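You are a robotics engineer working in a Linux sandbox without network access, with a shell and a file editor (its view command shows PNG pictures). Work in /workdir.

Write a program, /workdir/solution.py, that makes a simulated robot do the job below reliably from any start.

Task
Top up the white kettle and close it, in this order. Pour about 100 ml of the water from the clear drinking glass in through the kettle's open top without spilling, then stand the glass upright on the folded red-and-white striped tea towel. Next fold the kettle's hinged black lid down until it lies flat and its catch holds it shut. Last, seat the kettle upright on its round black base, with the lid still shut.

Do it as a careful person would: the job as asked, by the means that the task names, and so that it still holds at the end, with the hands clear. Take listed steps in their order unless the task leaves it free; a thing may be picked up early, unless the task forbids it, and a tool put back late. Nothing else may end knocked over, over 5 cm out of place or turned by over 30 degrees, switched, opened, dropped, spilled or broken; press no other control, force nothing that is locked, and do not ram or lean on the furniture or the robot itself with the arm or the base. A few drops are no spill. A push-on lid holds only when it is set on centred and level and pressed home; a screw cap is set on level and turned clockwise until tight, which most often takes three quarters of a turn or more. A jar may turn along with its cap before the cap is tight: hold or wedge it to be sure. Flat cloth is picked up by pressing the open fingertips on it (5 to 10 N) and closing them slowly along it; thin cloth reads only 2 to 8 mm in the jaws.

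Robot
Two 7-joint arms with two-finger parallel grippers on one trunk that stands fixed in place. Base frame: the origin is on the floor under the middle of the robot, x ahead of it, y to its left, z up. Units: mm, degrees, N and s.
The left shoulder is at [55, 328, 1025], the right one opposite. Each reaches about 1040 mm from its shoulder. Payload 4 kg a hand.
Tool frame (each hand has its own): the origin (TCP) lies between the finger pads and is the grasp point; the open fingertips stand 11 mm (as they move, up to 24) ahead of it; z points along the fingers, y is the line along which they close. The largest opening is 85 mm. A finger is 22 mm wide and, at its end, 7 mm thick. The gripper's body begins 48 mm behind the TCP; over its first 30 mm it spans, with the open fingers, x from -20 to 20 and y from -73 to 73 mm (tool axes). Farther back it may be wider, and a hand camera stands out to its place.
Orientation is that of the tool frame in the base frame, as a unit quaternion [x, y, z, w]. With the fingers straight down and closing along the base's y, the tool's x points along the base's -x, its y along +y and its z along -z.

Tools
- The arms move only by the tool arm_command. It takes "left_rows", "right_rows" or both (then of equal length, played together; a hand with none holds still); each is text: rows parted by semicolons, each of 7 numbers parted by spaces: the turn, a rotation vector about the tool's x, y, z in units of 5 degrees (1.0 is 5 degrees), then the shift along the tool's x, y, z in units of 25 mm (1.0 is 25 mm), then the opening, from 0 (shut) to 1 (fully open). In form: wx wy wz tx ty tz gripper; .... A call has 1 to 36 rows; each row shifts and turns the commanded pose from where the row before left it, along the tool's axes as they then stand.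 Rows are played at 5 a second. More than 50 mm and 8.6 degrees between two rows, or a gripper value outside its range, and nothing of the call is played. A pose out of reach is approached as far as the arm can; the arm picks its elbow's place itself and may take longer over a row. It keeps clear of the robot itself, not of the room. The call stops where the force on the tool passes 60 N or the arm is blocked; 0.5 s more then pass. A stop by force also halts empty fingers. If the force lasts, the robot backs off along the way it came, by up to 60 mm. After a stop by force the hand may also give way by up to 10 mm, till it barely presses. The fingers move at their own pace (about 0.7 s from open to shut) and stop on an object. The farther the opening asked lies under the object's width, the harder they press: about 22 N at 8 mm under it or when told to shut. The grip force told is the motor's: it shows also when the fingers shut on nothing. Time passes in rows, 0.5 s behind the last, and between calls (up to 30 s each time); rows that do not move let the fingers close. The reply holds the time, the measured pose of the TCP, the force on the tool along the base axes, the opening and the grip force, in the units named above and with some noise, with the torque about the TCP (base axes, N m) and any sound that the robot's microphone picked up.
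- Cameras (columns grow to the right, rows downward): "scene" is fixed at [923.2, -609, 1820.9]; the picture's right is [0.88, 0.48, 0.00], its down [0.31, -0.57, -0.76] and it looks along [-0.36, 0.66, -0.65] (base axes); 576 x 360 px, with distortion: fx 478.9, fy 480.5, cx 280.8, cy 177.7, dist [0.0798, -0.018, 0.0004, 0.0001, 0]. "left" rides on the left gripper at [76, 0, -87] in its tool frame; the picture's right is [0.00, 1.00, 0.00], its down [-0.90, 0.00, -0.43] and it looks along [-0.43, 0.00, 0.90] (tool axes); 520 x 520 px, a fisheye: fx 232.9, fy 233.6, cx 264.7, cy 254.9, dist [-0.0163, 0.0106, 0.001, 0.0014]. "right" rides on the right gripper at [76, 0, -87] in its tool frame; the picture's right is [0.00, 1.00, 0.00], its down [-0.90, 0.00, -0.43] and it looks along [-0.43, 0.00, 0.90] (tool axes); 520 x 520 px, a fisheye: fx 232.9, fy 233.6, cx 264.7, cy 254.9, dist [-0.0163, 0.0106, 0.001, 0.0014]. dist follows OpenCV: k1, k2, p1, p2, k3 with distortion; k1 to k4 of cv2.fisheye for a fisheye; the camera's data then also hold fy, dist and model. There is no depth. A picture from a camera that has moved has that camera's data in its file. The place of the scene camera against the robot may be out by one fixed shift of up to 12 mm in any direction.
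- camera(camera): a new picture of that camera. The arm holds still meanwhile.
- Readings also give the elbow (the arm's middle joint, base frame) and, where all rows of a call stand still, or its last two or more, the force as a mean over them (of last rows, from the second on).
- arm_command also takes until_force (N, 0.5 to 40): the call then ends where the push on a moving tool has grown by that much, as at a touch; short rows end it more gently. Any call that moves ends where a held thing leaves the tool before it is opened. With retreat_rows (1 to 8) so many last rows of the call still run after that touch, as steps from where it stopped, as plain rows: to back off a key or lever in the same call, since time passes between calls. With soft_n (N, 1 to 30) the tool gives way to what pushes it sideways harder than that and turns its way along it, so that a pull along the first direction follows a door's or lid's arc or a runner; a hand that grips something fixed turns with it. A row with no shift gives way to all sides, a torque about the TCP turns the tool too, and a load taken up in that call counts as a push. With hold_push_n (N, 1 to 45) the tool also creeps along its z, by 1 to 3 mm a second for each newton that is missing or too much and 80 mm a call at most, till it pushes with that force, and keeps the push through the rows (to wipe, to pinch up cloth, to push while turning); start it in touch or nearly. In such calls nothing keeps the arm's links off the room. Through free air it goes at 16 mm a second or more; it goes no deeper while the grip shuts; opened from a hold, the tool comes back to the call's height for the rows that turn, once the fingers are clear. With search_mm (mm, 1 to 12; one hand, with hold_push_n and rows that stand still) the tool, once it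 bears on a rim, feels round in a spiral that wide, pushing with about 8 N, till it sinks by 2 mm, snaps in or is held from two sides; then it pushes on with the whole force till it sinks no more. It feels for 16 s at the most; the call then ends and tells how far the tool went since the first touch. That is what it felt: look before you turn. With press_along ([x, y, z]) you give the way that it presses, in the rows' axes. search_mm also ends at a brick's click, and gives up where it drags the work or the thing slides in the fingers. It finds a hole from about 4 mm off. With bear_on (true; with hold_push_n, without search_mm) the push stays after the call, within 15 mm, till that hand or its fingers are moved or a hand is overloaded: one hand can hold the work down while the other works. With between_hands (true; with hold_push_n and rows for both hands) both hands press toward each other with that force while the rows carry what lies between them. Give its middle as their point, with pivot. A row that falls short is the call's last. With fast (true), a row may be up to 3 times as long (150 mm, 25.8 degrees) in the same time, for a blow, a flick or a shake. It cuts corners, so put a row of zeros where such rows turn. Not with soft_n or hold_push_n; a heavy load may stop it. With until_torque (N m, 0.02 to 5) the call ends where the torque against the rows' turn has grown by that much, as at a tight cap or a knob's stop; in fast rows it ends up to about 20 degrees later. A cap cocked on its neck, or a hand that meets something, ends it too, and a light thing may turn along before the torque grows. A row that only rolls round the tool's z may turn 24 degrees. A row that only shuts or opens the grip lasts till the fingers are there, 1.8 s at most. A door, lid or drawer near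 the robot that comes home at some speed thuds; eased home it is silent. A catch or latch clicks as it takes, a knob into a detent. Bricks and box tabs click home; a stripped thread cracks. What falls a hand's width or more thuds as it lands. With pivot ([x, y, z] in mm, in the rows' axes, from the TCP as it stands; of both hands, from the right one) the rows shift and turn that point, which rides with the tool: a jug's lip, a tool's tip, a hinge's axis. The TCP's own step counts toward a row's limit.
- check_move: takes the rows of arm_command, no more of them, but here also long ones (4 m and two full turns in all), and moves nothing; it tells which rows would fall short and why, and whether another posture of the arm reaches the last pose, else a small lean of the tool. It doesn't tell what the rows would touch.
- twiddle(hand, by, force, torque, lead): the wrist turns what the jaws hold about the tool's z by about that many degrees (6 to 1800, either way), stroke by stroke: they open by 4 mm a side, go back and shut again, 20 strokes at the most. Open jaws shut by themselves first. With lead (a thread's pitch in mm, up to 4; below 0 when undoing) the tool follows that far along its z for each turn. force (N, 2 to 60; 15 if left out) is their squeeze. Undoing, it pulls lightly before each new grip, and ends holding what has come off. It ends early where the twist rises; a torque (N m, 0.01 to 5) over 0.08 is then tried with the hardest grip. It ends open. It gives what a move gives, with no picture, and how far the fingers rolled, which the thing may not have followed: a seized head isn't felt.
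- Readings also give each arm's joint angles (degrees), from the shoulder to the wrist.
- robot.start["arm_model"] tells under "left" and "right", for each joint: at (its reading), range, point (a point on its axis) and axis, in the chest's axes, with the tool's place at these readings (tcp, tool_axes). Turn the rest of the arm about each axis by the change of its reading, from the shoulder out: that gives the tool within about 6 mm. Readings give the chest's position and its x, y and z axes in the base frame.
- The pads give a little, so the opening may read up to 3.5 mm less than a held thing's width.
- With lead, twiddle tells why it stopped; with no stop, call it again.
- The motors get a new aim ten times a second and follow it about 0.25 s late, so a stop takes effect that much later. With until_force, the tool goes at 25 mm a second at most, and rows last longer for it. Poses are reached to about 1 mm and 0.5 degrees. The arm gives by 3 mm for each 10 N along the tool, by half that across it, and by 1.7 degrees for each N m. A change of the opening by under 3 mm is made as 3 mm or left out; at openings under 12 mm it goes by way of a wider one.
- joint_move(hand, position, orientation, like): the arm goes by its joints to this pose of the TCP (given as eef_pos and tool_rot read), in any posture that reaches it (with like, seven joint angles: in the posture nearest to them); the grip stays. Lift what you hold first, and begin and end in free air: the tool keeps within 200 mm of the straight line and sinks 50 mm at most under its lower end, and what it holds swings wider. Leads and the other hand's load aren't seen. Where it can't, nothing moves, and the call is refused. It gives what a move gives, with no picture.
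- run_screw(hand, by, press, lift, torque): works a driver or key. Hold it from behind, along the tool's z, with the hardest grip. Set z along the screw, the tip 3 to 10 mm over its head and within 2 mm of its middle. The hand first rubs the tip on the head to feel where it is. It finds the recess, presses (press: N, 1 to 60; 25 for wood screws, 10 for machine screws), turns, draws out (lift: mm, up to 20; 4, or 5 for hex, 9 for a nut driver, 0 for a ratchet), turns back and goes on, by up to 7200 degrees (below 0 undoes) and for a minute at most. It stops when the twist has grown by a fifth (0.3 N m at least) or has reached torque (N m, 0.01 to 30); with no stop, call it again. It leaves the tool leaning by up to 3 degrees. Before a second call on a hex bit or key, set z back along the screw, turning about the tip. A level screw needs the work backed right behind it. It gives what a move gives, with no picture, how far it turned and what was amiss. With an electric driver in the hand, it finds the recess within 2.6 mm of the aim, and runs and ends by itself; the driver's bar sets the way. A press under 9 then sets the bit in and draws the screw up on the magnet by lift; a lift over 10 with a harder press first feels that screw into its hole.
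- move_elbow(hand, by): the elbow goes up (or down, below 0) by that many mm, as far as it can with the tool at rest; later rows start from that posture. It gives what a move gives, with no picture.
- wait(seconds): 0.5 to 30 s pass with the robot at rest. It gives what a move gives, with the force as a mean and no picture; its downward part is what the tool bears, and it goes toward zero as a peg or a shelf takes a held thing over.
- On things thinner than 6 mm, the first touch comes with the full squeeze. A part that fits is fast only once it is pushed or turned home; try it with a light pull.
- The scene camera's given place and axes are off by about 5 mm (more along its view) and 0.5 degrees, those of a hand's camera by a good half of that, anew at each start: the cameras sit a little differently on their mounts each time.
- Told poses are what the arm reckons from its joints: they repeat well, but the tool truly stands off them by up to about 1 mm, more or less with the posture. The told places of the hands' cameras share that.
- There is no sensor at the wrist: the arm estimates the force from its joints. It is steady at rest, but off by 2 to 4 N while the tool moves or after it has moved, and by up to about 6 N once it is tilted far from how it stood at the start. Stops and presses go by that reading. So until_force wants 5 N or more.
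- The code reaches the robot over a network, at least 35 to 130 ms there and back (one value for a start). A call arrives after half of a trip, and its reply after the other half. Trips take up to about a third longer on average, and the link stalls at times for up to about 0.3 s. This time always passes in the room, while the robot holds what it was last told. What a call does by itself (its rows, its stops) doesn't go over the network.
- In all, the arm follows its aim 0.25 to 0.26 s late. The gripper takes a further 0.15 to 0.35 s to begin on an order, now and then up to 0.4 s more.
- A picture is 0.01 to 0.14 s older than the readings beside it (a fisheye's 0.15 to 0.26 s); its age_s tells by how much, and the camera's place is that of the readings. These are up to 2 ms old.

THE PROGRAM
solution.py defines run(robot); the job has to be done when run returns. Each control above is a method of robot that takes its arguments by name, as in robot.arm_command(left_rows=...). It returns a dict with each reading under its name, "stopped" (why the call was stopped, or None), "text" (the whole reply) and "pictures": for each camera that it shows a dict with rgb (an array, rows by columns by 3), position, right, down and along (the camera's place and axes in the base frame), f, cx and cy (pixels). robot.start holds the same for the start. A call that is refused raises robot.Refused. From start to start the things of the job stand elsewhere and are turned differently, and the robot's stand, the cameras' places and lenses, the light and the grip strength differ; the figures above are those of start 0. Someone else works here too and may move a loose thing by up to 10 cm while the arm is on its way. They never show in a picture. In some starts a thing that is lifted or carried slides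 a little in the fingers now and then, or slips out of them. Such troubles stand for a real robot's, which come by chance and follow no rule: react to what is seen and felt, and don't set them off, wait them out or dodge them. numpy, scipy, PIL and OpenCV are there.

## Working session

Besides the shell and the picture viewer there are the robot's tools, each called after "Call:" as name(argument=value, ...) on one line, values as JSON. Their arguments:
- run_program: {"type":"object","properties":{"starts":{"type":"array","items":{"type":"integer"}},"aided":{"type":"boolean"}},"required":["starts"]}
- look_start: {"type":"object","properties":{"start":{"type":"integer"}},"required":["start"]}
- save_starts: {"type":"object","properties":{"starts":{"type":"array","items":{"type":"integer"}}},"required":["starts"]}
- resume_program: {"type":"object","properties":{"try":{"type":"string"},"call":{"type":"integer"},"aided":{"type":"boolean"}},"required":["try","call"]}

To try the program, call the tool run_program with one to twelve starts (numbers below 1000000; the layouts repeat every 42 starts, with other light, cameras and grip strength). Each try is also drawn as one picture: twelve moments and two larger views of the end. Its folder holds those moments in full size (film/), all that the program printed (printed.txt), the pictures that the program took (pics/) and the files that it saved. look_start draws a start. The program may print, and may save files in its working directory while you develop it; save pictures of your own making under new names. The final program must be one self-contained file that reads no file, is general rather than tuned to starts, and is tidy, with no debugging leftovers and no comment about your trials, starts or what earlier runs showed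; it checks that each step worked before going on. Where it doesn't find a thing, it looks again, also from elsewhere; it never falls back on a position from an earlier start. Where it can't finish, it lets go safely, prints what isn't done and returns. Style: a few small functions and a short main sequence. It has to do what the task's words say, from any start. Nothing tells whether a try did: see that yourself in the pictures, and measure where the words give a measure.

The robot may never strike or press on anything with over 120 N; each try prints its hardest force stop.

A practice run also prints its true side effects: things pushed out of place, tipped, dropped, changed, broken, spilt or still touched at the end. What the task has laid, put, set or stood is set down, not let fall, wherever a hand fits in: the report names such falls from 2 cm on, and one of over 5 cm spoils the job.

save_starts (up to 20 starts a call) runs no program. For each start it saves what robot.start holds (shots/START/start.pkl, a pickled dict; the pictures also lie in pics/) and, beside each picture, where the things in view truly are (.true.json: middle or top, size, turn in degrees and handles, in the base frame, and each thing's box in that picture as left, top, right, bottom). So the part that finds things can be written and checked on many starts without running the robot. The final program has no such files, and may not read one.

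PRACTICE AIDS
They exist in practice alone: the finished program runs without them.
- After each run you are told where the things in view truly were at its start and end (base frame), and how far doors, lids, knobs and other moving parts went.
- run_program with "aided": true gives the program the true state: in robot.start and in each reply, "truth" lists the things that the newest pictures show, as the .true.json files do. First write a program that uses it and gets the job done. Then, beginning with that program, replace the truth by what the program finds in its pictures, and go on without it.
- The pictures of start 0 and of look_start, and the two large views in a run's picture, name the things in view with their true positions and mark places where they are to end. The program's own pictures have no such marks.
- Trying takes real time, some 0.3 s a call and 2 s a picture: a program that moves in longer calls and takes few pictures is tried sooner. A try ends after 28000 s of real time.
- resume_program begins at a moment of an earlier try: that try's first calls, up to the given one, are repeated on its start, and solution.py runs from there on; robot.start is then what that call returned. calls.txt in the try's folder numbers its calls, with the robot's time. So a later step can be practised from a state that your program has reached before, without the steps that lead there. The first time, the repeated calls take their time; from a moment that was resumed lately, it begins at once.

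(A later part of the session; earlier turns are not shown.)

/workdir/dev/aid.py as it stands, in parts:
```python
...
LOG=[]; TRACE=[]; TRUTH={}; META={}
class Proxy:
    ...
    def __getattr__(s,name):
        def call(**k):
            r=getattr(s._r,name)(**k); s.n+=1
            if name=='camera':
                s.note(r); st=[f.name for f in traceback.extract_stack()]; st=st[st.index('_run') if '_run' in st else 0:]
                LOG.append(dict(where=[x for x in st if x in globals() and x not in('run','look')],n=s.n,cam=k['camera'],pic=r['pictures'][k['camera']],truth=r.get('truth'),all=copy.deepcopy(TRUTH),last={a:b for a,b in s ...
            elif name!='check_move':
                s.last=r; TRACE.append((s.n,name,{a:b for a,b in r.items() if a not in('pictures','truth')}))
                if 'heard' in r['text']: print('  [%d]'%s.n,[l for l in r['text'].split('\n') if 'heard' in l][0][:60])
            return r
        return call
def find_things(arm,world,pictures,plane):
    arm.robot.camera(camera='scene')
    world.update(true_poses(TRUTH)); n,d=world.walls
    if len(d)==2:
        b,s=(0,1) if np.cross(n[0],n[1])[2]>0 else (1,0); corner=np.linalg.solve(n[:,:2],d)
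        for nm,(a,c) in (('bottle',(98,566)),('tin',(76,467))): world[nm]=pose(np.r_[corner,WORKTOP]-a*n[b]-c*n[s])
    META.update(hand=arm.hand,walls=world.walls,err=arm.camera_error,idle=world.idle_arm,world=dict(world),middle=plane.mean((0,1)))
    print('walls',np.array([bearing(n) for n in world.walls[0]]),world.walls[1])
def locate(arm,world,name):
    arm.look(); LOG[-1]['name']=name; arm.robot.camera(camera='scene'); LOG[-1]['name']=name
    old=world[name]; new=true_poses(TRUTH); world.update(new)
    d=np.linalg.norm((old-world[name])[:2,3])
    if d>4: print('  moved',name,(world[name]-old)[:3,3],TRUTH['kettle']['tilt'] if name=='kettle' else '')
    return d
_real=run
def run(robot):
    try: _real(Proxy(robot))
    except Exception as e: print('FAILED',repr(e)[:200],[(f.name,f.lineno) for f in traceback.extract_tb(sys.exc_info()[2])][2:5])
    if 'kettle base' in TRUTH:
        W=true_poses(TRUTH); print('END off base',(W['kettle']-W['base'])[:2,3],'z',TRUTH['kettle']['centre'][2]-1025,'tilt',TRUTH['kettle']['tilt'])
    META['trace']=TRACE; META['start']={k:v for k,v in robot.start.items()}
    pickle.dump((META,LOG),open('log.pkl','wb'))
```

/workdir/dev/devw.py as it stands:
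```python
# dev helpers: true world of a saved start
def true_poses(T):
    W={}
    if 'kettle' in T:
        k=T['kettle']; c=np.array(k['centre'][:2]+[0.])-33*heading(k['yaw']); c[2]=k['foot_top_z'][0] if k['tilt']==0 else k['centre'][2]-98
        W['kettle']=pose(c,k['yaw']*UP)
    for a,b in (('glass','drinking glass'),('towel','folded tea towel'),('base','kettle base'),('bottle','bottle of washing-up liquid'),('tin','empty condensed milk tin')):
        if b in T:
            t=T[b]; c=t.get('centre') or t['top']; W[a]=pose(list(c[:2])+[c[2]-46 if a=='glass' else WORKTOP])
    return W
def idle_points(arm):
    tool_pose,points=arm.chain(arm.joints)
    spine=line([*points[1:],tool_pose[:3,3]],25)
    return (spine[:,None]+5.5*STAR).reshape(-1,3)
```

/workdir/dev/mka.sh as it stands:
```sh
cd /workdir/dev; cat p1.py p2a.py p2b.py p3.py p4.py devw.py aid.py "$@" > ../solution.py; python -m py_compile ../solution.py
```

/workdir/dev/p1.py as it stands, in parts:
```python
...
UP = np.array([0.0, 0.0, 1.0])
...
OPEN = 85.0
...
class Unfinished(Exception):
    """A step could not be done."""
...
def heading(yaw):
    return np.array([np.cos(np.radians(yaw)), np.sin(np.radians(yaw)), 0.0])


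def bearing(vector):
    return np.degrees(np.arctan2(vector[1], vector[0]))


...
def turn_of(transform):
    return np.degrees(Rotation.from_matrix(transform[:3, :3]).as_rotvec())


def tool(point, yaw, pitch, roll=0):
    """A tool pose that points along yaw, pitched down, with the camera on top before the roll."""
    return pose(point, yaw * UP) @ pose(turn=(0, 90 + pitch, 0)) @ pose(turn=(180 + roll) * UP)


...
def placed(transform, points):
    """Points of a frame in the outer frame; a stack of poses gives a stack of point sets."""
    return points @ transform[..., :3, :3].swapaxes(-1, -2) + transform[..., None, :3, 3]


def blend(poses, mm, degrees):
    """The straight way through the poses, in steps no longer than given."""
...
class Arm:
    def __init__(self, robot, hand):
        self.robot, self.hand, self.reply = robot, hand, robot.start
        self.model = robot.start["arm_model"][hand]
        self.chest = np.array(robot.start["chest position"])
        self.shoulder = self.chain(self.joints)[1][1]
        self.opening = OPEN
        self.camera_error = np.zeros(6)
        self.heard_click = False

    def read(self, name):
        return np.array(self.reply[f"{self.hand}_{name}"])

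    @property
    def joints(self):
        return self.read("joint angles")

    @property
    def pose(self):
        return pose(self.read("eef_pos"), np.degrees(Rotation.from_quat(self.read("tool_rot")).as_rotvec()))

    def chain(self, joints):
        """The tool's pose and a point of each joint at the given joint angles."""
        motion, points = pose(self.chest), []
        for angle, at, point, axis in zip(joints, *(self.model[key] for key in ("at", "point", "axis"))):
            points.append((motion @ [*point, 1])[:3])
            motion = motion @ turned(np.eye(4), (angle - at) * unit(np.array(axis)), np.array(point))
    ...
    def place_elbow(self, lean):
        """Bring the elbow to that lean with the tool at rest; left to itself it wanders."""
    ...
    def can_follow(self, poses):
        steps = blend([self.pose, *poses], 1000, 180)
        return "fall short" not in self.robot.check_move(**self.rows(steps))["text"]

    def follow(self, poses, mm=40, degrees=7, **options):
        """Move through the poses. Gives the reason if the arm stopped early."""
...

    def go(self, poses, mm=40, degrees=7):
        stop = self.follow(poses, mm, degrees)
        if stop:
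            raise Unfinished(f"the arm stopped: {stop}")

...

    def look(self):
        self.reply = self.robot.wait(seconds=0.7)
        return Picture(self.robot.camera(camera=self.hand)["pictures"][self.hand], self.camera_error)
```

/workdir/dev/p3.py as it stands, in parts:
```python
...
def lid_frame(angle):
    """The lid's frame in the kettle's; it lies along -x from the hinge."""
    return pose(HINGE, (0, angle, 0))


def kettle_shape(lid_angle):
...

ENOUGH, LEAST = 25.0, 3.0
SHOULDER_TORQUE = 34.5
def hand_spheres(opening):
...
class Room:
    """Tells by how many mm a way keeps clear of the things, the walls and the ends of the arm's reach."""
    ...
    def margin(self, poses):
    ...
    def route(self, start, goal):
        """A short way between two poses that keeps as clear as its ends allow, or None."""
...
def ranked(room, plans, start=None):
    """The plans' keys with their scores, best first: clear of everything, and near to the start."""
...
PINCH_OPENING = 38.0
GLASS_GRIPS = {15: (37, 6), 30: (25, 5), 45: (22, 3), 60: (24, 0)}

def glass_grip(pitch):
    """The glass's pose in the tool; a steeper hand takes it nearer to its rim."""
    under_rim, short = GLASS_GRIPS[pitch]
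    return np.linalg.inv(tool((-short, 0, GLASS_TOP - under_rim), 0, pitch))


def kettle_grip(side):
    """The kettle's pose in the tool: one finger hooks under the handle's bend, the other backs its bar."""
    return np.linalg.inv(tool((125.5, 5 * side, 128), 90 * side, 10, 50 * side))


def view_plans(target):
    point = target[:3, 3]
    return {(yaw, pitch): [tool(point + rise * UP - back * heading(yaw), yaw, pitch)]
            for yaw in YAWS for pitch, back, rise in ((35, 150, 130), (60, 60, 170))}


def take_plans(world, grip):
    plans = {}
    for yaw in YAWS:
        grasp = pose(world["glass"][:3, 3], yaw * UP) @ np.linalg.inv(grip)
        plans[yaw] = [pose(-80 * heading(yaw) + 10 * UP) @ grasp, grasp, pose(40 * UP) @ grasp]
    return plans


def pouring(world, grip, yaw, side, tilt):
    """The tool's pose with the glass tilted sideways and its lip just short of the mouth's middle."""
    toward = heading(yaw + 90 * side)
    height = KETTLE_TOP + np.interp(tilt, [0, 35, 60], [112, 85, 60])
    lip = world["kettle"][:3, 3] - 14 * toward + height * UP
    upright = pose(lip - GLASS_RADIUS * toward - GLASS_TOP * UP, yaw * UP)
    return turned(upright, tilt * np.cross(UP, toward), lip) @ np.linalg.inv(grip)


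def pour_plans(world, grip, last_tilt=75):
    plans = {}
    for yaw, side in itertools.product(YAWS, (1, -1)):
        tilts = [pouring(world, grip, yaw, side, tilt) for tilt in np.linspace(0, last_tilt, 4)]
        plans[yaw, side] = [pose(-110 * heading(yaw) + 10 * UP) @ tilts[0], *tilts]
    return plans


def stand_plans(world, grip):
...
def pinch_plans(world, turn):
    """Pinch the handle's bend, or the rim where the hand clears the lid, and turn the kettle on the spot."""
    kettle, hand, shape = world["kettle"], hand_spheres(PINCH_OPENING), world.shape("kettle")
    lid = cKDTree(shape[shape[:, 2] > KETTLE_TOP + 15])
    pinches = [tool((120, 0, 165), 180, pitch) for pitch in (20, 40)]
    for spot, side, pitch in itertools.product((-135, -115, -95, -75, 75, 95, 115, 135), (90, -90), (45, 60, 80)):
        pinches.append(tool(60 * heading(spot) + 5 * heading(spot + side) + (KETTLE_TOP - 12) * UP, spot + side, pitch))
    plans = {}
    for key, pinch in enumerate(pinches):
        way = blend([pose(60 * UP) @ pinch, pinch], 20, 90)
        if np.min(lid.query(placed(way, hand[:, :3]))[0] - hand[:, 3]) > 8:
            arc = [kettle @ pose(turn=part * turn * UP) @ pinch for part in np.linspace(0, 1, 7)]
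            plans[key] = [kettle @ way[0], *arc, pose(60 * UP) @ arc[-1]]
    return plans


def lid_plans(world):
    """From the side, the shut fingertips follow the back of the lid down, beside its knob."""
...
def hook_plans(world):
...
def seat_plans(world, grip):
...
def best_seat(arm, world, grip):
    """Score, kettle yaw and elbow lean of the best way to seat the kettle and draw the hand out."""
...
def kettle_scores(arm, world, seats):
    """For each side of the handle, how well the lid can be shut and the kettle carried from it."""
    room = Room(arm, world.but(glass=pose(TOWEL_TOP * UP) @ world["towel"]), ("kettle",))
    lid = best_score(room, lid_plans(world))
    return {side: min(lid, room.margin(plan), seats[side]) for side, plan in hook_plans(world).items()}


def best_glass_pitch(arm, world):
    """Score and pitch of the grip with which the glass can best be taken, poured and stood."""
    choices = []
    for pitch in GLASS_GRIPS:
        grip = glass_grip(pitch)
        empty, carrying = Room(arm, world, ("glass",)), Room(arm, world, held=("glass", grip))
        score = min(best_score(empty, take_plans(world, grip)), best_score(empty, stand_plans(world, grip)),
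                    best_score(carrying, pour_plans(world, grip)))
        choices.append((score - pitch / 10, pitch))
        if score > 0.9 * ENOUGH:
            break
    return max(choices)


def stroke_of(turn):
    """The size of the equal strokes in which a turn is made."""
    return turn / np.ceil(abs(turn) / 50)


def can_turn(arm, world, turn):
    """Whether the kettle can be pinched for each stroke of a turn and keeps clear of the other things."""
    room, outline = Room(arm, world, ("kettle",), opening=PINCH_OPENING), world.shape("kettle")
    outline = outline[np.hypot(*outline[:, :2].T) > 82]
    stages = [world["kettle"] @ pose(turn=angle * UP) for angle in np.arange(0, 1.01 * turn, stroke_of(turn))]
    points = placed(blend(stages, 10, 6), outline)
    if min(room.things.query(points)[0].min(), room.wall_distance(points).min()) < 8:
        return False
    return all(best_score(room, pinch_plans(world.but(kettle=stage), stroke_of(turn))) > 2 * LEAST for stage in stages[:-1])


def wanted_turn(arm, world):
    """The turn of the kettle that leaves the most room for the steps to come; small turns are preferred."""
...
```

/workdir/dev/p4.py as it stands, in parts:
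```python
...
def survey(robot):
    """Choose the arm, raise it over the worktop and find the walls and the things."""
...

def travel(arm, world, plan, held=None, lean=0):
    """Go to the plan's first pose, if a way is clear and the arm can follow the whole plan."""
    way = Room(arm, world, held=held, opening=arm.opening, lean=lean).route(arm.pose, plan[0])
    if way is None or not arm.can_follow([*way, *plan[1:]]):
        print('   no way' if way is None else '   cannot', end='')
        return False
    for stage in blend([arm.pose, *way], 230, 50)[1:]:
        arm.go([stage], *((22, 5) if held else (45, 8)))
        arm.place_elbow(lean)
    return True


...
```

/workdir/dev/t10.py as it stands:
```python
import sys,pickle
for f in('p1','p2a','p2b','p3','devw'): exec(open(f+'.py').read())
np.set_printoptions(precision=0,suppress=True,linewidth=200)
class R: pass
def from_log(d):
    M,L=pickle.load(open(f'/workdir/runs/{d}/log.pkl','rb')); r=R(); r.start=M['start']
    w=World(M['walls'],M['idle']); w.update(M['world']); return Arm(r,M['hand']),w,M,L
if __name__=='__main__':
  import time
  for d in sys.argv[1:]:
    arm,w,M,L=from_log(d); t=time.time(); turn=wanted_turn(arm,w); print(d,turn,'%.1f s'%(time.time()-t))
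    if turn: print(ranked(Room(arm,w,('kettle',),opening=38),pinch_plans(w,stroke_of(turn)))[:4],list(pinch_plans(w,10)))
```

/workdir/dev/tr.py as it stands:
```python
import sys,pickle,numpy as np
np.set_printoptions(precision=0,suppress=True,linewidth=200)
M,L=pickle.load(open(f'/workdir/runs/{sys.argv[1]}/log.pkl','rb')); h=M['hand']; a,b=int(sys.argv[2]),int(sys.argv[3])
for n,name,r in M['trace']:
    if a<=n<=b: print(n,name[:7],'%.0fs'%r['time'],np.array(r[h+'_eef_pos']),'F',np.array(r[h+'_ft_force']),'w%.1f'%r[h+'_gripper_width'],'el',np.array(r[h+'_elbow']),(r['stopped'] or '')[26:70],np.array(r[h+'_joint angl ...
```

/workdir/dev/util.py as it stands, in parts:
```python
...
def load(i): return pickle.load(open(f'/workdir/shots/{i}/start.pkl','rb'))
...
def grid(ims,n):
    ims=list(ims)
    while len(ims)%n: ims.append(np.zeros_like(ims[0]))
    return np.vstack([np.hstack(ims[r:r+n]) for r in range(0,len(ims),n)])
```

View /workdir/dev/v.png

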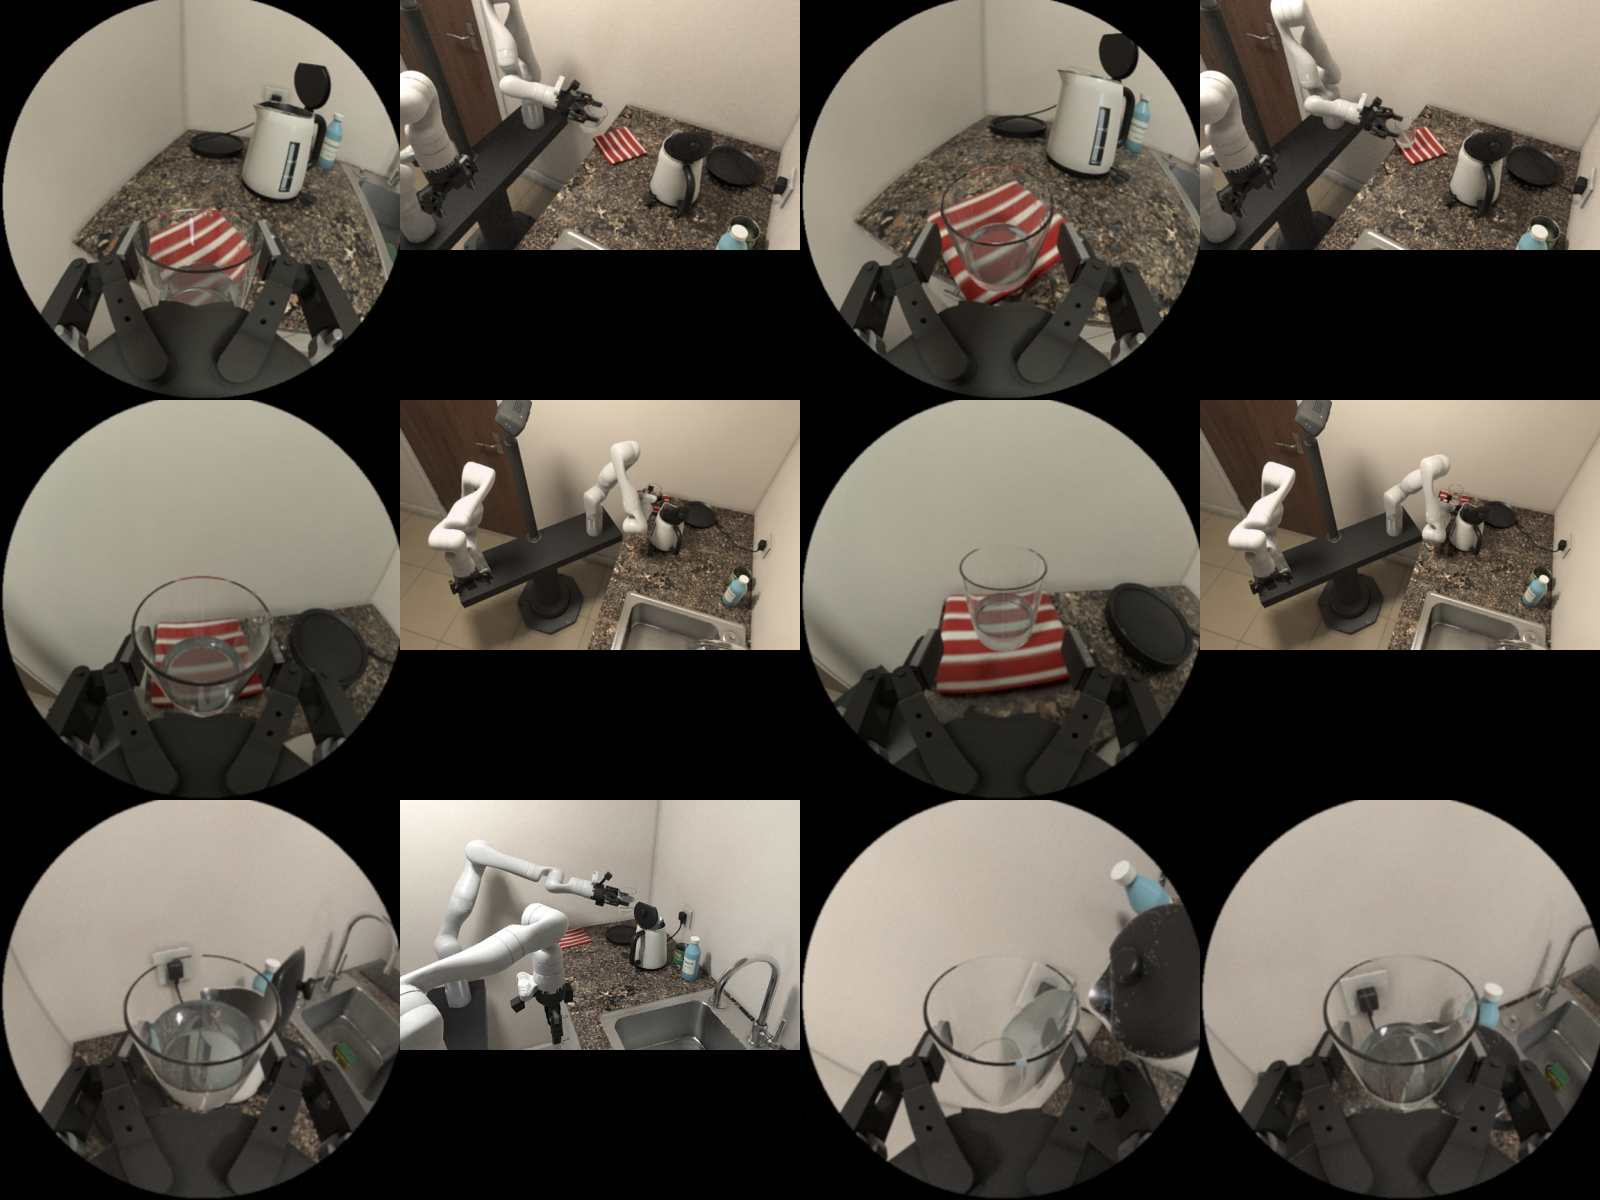

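```bash
cd /workdir/dev; python - <<'EOF'
import pickle,cv2,numpy as np
from util import grid
ims=[]
for s in (0,2):
    M,L=pickle.load(open(f'/workdir/runs/019_start{s}/log.pkl','rb'))
    S=[l for l in L if l['cam']!='scene' and ('pour' in l['where'] or (l['where']==['take_glass']) or l.get('name')=='towel')]
    for l in S:
        im=l['pic']['rgb'][120:440,100:420,::-1].copy(); g=[t for t in l['truth'] if t['name']=='drinking glass']
        cv2.putText(im,'%d %s tilt %s'%(l['n'],l['where'][0],g and g[0]['tilt']),(2,14),0,0.5,(0,0,255),1); ims.append(im)
        print(s,l['n'],g and np.round(np.array(g[0]['centre'])-l['last']['left_eef_pos']),l['last']['left_gripper_width'],l['last']['left_grasp_force'])
cv2.imwrite('v.png',grid(ims,5))
EOF
python tr.py 019_start0 86 102
```

```text
0 93 [ 4. -4. -9.] 74.8 21.3
0 100 [  4.  -1. -38.] 77.2 22.1
0 106 [ -6.  32. -13.] 77.2 21.0
0 109 [-17.   7. -31.] 77.2 21.7
0 117 [-15.  -5. -32.] 77.2 20.9
2 72 [ 4.  5. -8.] 75.7 23.3
2 81 [ 2.  6. -8.] 75.7 24.0
2 87 [-6.  9. -4.] 75.2 22.7
2 90 [  2.   6. -10.] 75.2 22.7
2 98 [ -5.   5. -20.] 75.7 23.1
86 wait 123s [549. -35. 975.] F [ 0.  0. -1.] w85.2 el [ 296.  234. 1360.]  
89 arm_com 126s [611. -88. 965.] F [-0.  1. -1.] w85.2 el [ 322.  214. 1333.]  
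90 arm_com 128s [611. -88. 966.] F [-1.  1. -2.] w74.8 el [ 322.  214. 1333.]  
91 arm_com 130s [ 611.  -87. 1004.] F [-0. -0. -4.] w74.8 el [ 294.  230. 1360.]  
92 wait 132s [ 611.  -87. 1004.] F [-0. -0. -4.] w74.8 el [ 294.  230. 1360.]  
95 arm_com 134s [ 526.  -16. 1074.] F [-0. -1. -6.] w77.2 el [ 186.  293. 1424.]  
96 arm_com 137s [ 615.  118. 1133.] F [-1. -2. -4.] w77.2 el [ 147.  339. 1437.]  
97 arm_com 139s [ 704.  252. 1192.] F [ 0. -1. -3.] w77.2 el [ 153.  368. 1433.]  
98 arm_com 140s [ 705.  251. 1191.] F [-1. -1. -2.] w77.2 el [ 154.  368. 1433.]  
99 wait 141s [ 704.  251. 1191.] F [-2. -1. -1.] w77.2 el [ 154.  368. 1433.]  
102 arm_com 149s [ 812.  227. 1182.] F [ 0.  1. -4.] w77.2 el [ 243.  218. 1387.]  
```

View /workdir/dev/v.png

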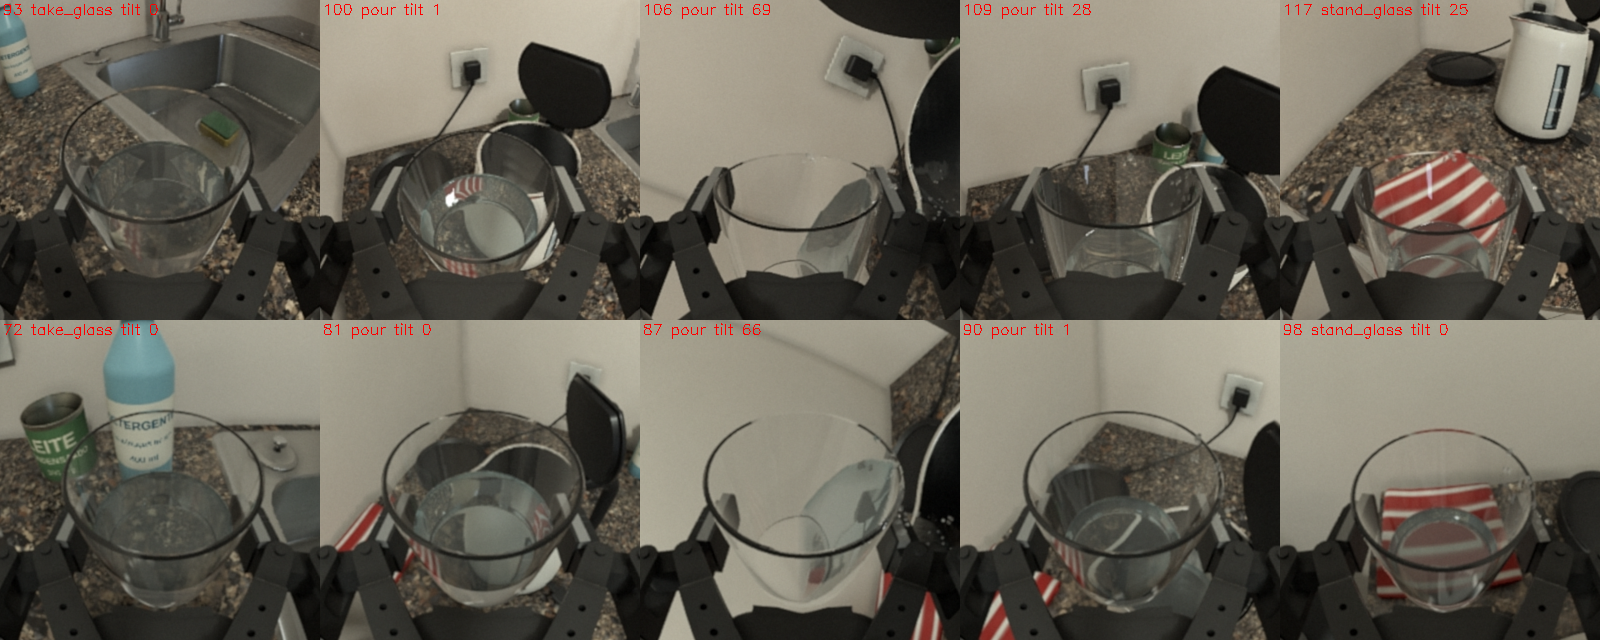

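```bash
cd /workdir/dev
cat > t11.py <<'EOF'
from t10 import *
arm,w,M,L=from_log('019_start19')
l=[l for l in L if 'pour' in l['where']][0]; w.update(true_poses(l['all']))
grip=glass_grip(15); plan=pour_plans(w,grip)[-20,-1]
K=placed(w['kettle'],kettle_shape(82)); K=K[K[:,2]>910+205]; T=cKDTree(K); H=hand_spheres(0)
for o in (0,75):
  H=hand_spheres(o)
  for p in blend(plan,30,12):
    d,i=T.query(placed(p,H[:,:3])); d=d-H[:,3]; j=d.argmin()
    print('%.0f'%d[j],H[j],placed(np.linalg.inv(w['kettle']@lid_frame(82)),K[i[j]][None])[0])
print([ (n,r['text'][-200:]) for n,_,r in M['trace'] if n==67])
EOF
python t11.py | tail -14
```

```text
2 [ 0. 42.  8. 10.] [-73. -60.   0.]
1 [  0.  42. -12.  11.] [-83. -57.   0.]
-4 [  0.  48. -35.  15.] [-83. -57.   0.]
-12 [  0.  51. -62.  21.] [-92. -53.  -0.]
-9 [  0.  51. -62.  21.] [-83. -57.   0.]
-5 [  0.  51. -62.  21.] [-73. -60.   0.]
-2 [  0.  51. -62.  21.] [-73. -60.   0.]
1 [  0.  51. -62.  21.] [-63. -61.   0.]
4 [  0.  51. -62.  21.] [-54. -61.   0.]
9 [  0.  51. -62.  21.] [-54. -61.   0.]
5 [ 76.   0. -97.  26.] [-107.  -40.   -0.]
4 [ 76.   0. -97.  26.] [-107.  -40.   -0.]
4 [ 76.   0. -97.  26.] [-100.  -36.    2.]
[(67, " -512.0, 1400.1]\nleft joints allow a turn about the tool's z of: [290.0, -360.0]\nchest position: [0.1, -0.1, 1024.8]\nchest axes: [[1.0, 0.0, -0.0001], [0.0, 1.0, 0.0], [0.0001, 0.0, 1.0]]\nheard: click")]
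```

```bash
cd /workdir/dev; python - <<'EOF'
s=open('p1.py').read()
s=s.replace("""        self.heard_click = False
""","""        self.heard_click = False
        self.load = None
""")
s=s.replace('''    @property
    def pose(self):''','''    @property
    def width(self):
        return self.read("gripper_width")

    @property
    def pose(self):''')
a=s.index('    def go(self'); b=s.index('    def look(self')
s=s[:a]+'''    def holds(self):
        """Whether the glass keeps the fingers apart, or the kettle's weight hangs on them."""
        if self.load[0] == "glass":
            return self.width > 62
        return self.read("ft_force")[2] < -7

    def go(self, poses, mm=40, degrees=7):
        """Move through the poses, one call each; carry on after a stop if the load has only shifted."""
        for goal in poses:
            for _ in range(4):
                stop = self.follow([goal], mm, degrees)
                if not (stop and "left the tool" in stop and (not self.load or self.holds())):
                    break
            if stop:
                raise Unfinished(f"the arm stopped: {stop}")

    def grip(self, opening):
        """Set the opening and give the width that the fingers reached."""
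        self.opening = opening
        self.follow([self.pose])
        return self.width

'''+s[b:]
open('p1.py','w').write(s)
s=open('p3.py').read()
s=s.replace("ENOUGH, LEAST = 25.0, 3.0","ENOUGH, LEAST = 25.0, 5.0")
s=s.replace("GLASS_GRIPS = {15: (37, 6),","GLASS_GRIPS = {15: (48, 6),")
s=s.replace("np.interp(tilt, [0, 35, 60], [112, 85, 60])","np.interp(tilt, [0, 35, 60], [125, 98, 72])")
s=s.replace("grasp, pose(40 * UP) @ grasp]","grasp, pose(50 * UP) @ grasp]")
s=s.replace("tool(60 * heading(spot)","tool(54 * heading(spot)")
s=s.replace("""Room(arm, world, held=("glass", grip))""","""Room(arm, world, held=("glass", grip), opening=76)""")
s=s.replace("> 2 * LEAST for stage","> 3 * LEAST for stage")
open('p3.py','w').write(s)
s=open('p4.py').read()
a=s.index('def travel(')
s=s[:a]+'''def travel(arm, world, plan, lean=0):
    """Go to the plan's first pose, if a way is clear and the arm can follow the whole plan."""
    way = Room(arm, world, (), arm.load, arm.width, lean).route(arm.pose, plan[0])
    if way is None or not arm.can_follow([*way, *plan[1:]]):
        print(' noway' if way is None else ' cannot', end='')
        return False
    for stage in blend([arm.pose, *way], 230, 50)[1:]:
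        arm.go([stage], *((22, 5) if arm.load else (45, 8)))
        arm.place_elbow(lean)
    return True


def approach(arm, world, name, planner, touching=True, lean=0):
    """Go to the start of the best plan and look at the thing from there; plan anew if something has moved."""
    for _ in range(5):
        plans = planner()
        room = Room(arm, world, (name,) * touching, arm.load, arm.width, lean)
        choices = [key for score, key in ranked(room, plans, arm.pose) if score > LEAST]
        key = next((key for key in choices[:15] if travel(arm, world, plans[key], lean)), None)
        if key is None:
            raise Unfinished(f"there is no clear way to the {name}")
        if room.margin(plans[key]) < 20: print(' [%s %s m%.0f]' % (name, key, room.margin(plans[key])), end='')
        if locate(arm, world, name) < 12:
            return key, planner()[key]
    raise Unfinished(f"the {name} does not stay in its place")


def inspect(arm, world, name):
    approach(arm, world, name, lambda: view_plans(world[name]), touching=False)


def turn_kettle(arm, world):
    """Turn the kettle on the spot, stroke by stroke, so that its mouth, lid and handle can be reached."""
    turn = wanted_turn(arm, world)
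    print(' turn', turn, end='')
    for _ in range(7):
        if abs(turn) < 8:
            return
        arm.grip(PINCH_OPENING)
        before = world["kettle"]
        _, plan = approach(arm, world, "kettle", lambda: pinch_plans(world, stroke_of(turn)))
        arm.follow(plan[:2], 15, until_force=15)
        if np.linalg.norm(arm.pose[:3, 3] - plan[1][:3, 3]) < 5 and 3 < arm.grip(0) < 28:
            arm.follow(plan[2:-1], 10, 4)
        arm.grip(PINCH_OPENING)
        arm.go([pose(60 * UP) @ arm.pose])
        locate(arm, world, "kettle")
        turn -= turn_of(world["kettle"] @ np.linalg.inv(before))[2]


def take_glass(arm, world):
    arm.grip(OPEN)
    inspect(arm, world, "glass")
    grip = glass_grip(best_glass_pitch(arm, world)[1])
    for _ in range(3):
        _, plan = approach(arm, world, "glass", lambda: take_plans(world, grip))
        arm.go(plan[:2], 12)
        arm.load = ("glass", grip)
        arm.grip(0)
        if arm.holds():
            arm.follow(plan[2:], 6)
            if arm.holds():
                arm.look()
                return
        arm.load = None
        arm.grip(OPEN)
        arm.go(plan[:1], 15)
    raise Unfinished("the glass cannot be held")


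def pour(arm, world):
    (yaw, side), plan = approach(arm, world, "kettle", lambda: pour_plans(world, arm.load[1]), False)
    last_tilt = 68
    tilts = [pouring(world, arm.load[1], yaw, side, tilt) for tilt in np.r_[0:30:6, 30:last_tilt:1.2, last_tilt]]
    arm.go(tilts[:1], 20)
    arm.follow(tilts[1:6], 20)
    arm.look()
    arm.follow(tilts[6:], 20)
    arm.robot.wait(seconds=2)
    arm.look()
    arm.follow(tilts[:5:-4] + [tilts[5]], 20)
    arm.look()
    arm.follow(tilts[4::-1], 20)
    arm.look()
    arm.go(plan[:1], 20)


def set_down(arm, expected):
    """Lower the tool until it bears at the expected height, or again and again above it."""
    for _ in range(3):
        arm.follow([pose(-8 * UP) @ expected], 3, until_force=8)
        if arm.pose[2, 3] < expected[2, 3] + 3:
            return
    print(' down %.1f' % (arm.pose[2, 3] - expected[2, 3]), end='')


def stand_glass(arm, world):
    _, plan = approach(arm, world, "towel", lambda: stand_plans(world, arm.load[1]))
    arm.go(plan[:2], 15)
    set_down(arm, plan[2])
    world["glass"], arm.load = arm.pose @ arm.load[1], None
    arm.grip(OPEN)
    arm.go(plan[3:], 12)
    locate(arm, world, "glass")


def shut_lid(arm, world):
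    arm.grip(0)
    for _ in range(3):
        _, plan = approach(arm, world, "kettle", lambda: lid_plans(world))
        arm.heard_click = False
        arm.follow(plan[:-1], 12)
        set_down(arm, plan[-1])
        arm.go([pose(60 * UP) @ arm.pose])
        if arm.heard_click:
            world.lid_angle = 0
            return
    raise Unfinished("the lid does not stay shut")


def seat_kettle(arm, world):
    arm.grip(OPEN)
    inspect(arm, world, "base")
    inspect(arm, world, "kettle")
    seats = {side: best_seat(arm, world, kettle_grip(side)) for side in (1, -1)}
    scores = kettle_scores(arm, world, {side: seats[side][0] for side in seats})
    side = max(scores, key=scores.get)
    grip, (_, yaw, lean) = kettle_grip(side), seats[side]
    print(' side', side, '%.0f' % scores[side], yaw, lean, end='')
    _, plan = approach(arm, world, "kettle", lambda: {side: hook_plans(world)[side]})
    arm.place_elbow(lean)
    arm.go(plan[:2], 12)
    arm.go([pose(14 * UP) @ plan[1]], 5)
    arm.grip(64.3)
    arm.load = ("kettle", grip)
    arm.go(plan[2:], 6)
    locate(arm, world, "kettle")
    _, plan = approach(arm, world, "base", lambda: {yaw: seat_plans(world, grip)[yaw]}, lean=lean)
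    arm.go(plan[:2], 15)
    locate(arm, world, "kettle")
    arm.load = None
    arm.go([pose(-2 * UP) @ plan[2]], 4)
    locate(arm, world, "kettle")
    arm.grip(OPEN)
    low = pose(-12 * UP) @ arm.pose
    arm.go([low, low @ pose(-65 * UP)], 10)
    locate(arm, world, "kettle")


def run(robot):
    arm, world = survey(robot)
    turn_kettle(arm, world)
    take_glass(arm, world)
    pour(arm, world)
    stand_glass(arm, world)
    shut_lid(arm, world)
    seat_kettle(arm, world)
'''
open('p4.py','w').write(s)
s=open('aid.py').read()
a=s.index('def locate'); b=s.index('_real=run')
s=s[:a]+'''def locate(arm,world,name):
    arm.look(); LOG[-1]['name']=name; LOG[-1]['load']=arm.load; arm.robot.camera(camera='scene'); LOG[-1]['name']=name; LOG[-1]['load']=arm.load
    old=world[name]; new=true_poses(TRUTH); world.update(new)
    d=np.linalg.norm((old-world[name])[:2,3])
    if d>6 and not(arm.load and arm.load[0]==name) and 'seat_kettle' not in LOG[-1]['where'][-2:]: print(' MOVED',name,(world[name]-old)[:2,3],end='')
    if arm.load and arm.load[0]=='glass':
        slide=(arm.pose@arm.load[1])[2,3]-world['glass'][2,3]
        if slide>5: print(' SLID %.0f'%slide,end=''); arm.load=('glass',arm.load[1]@pose(-slide*UP)); d=max(d,slide)
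    return d
'''+s[b:]
s=s.replace("""                if 'heard' in r['text']: print('  [%d]'%s.n,[l for l in r['text'].split('\\n') if 'heard' in l][0][:60])
""","""                if 'heard' in r['text']: print(' [%d'%s.n,[l for l in r['text'].split('\\n') if 'heard' in l][0][7:40]+']',end='')
""")
s=s.replace("print('walls',np.array([bearing(n) for n in world.walls[0]]),world.walls[1])","print('walls',len(world.walls[1]),end='')")
s=s.replace("print('FAILED',repr(e)[:200],[(f.name,f.lineno) for f in traceback.extract_tb(sys.exc_info()[2])][2:5])","print(' FAILED',repr(e)[:130],[f.name for f in traceback.extract_tb(sys.exc_info()[2])][2:5],end='')")
s=s.replace("print('END off base'","print(' END'")
open('aid.py','w').write(s)
EOF
sh mka.sh
```

```text
(no output)
```

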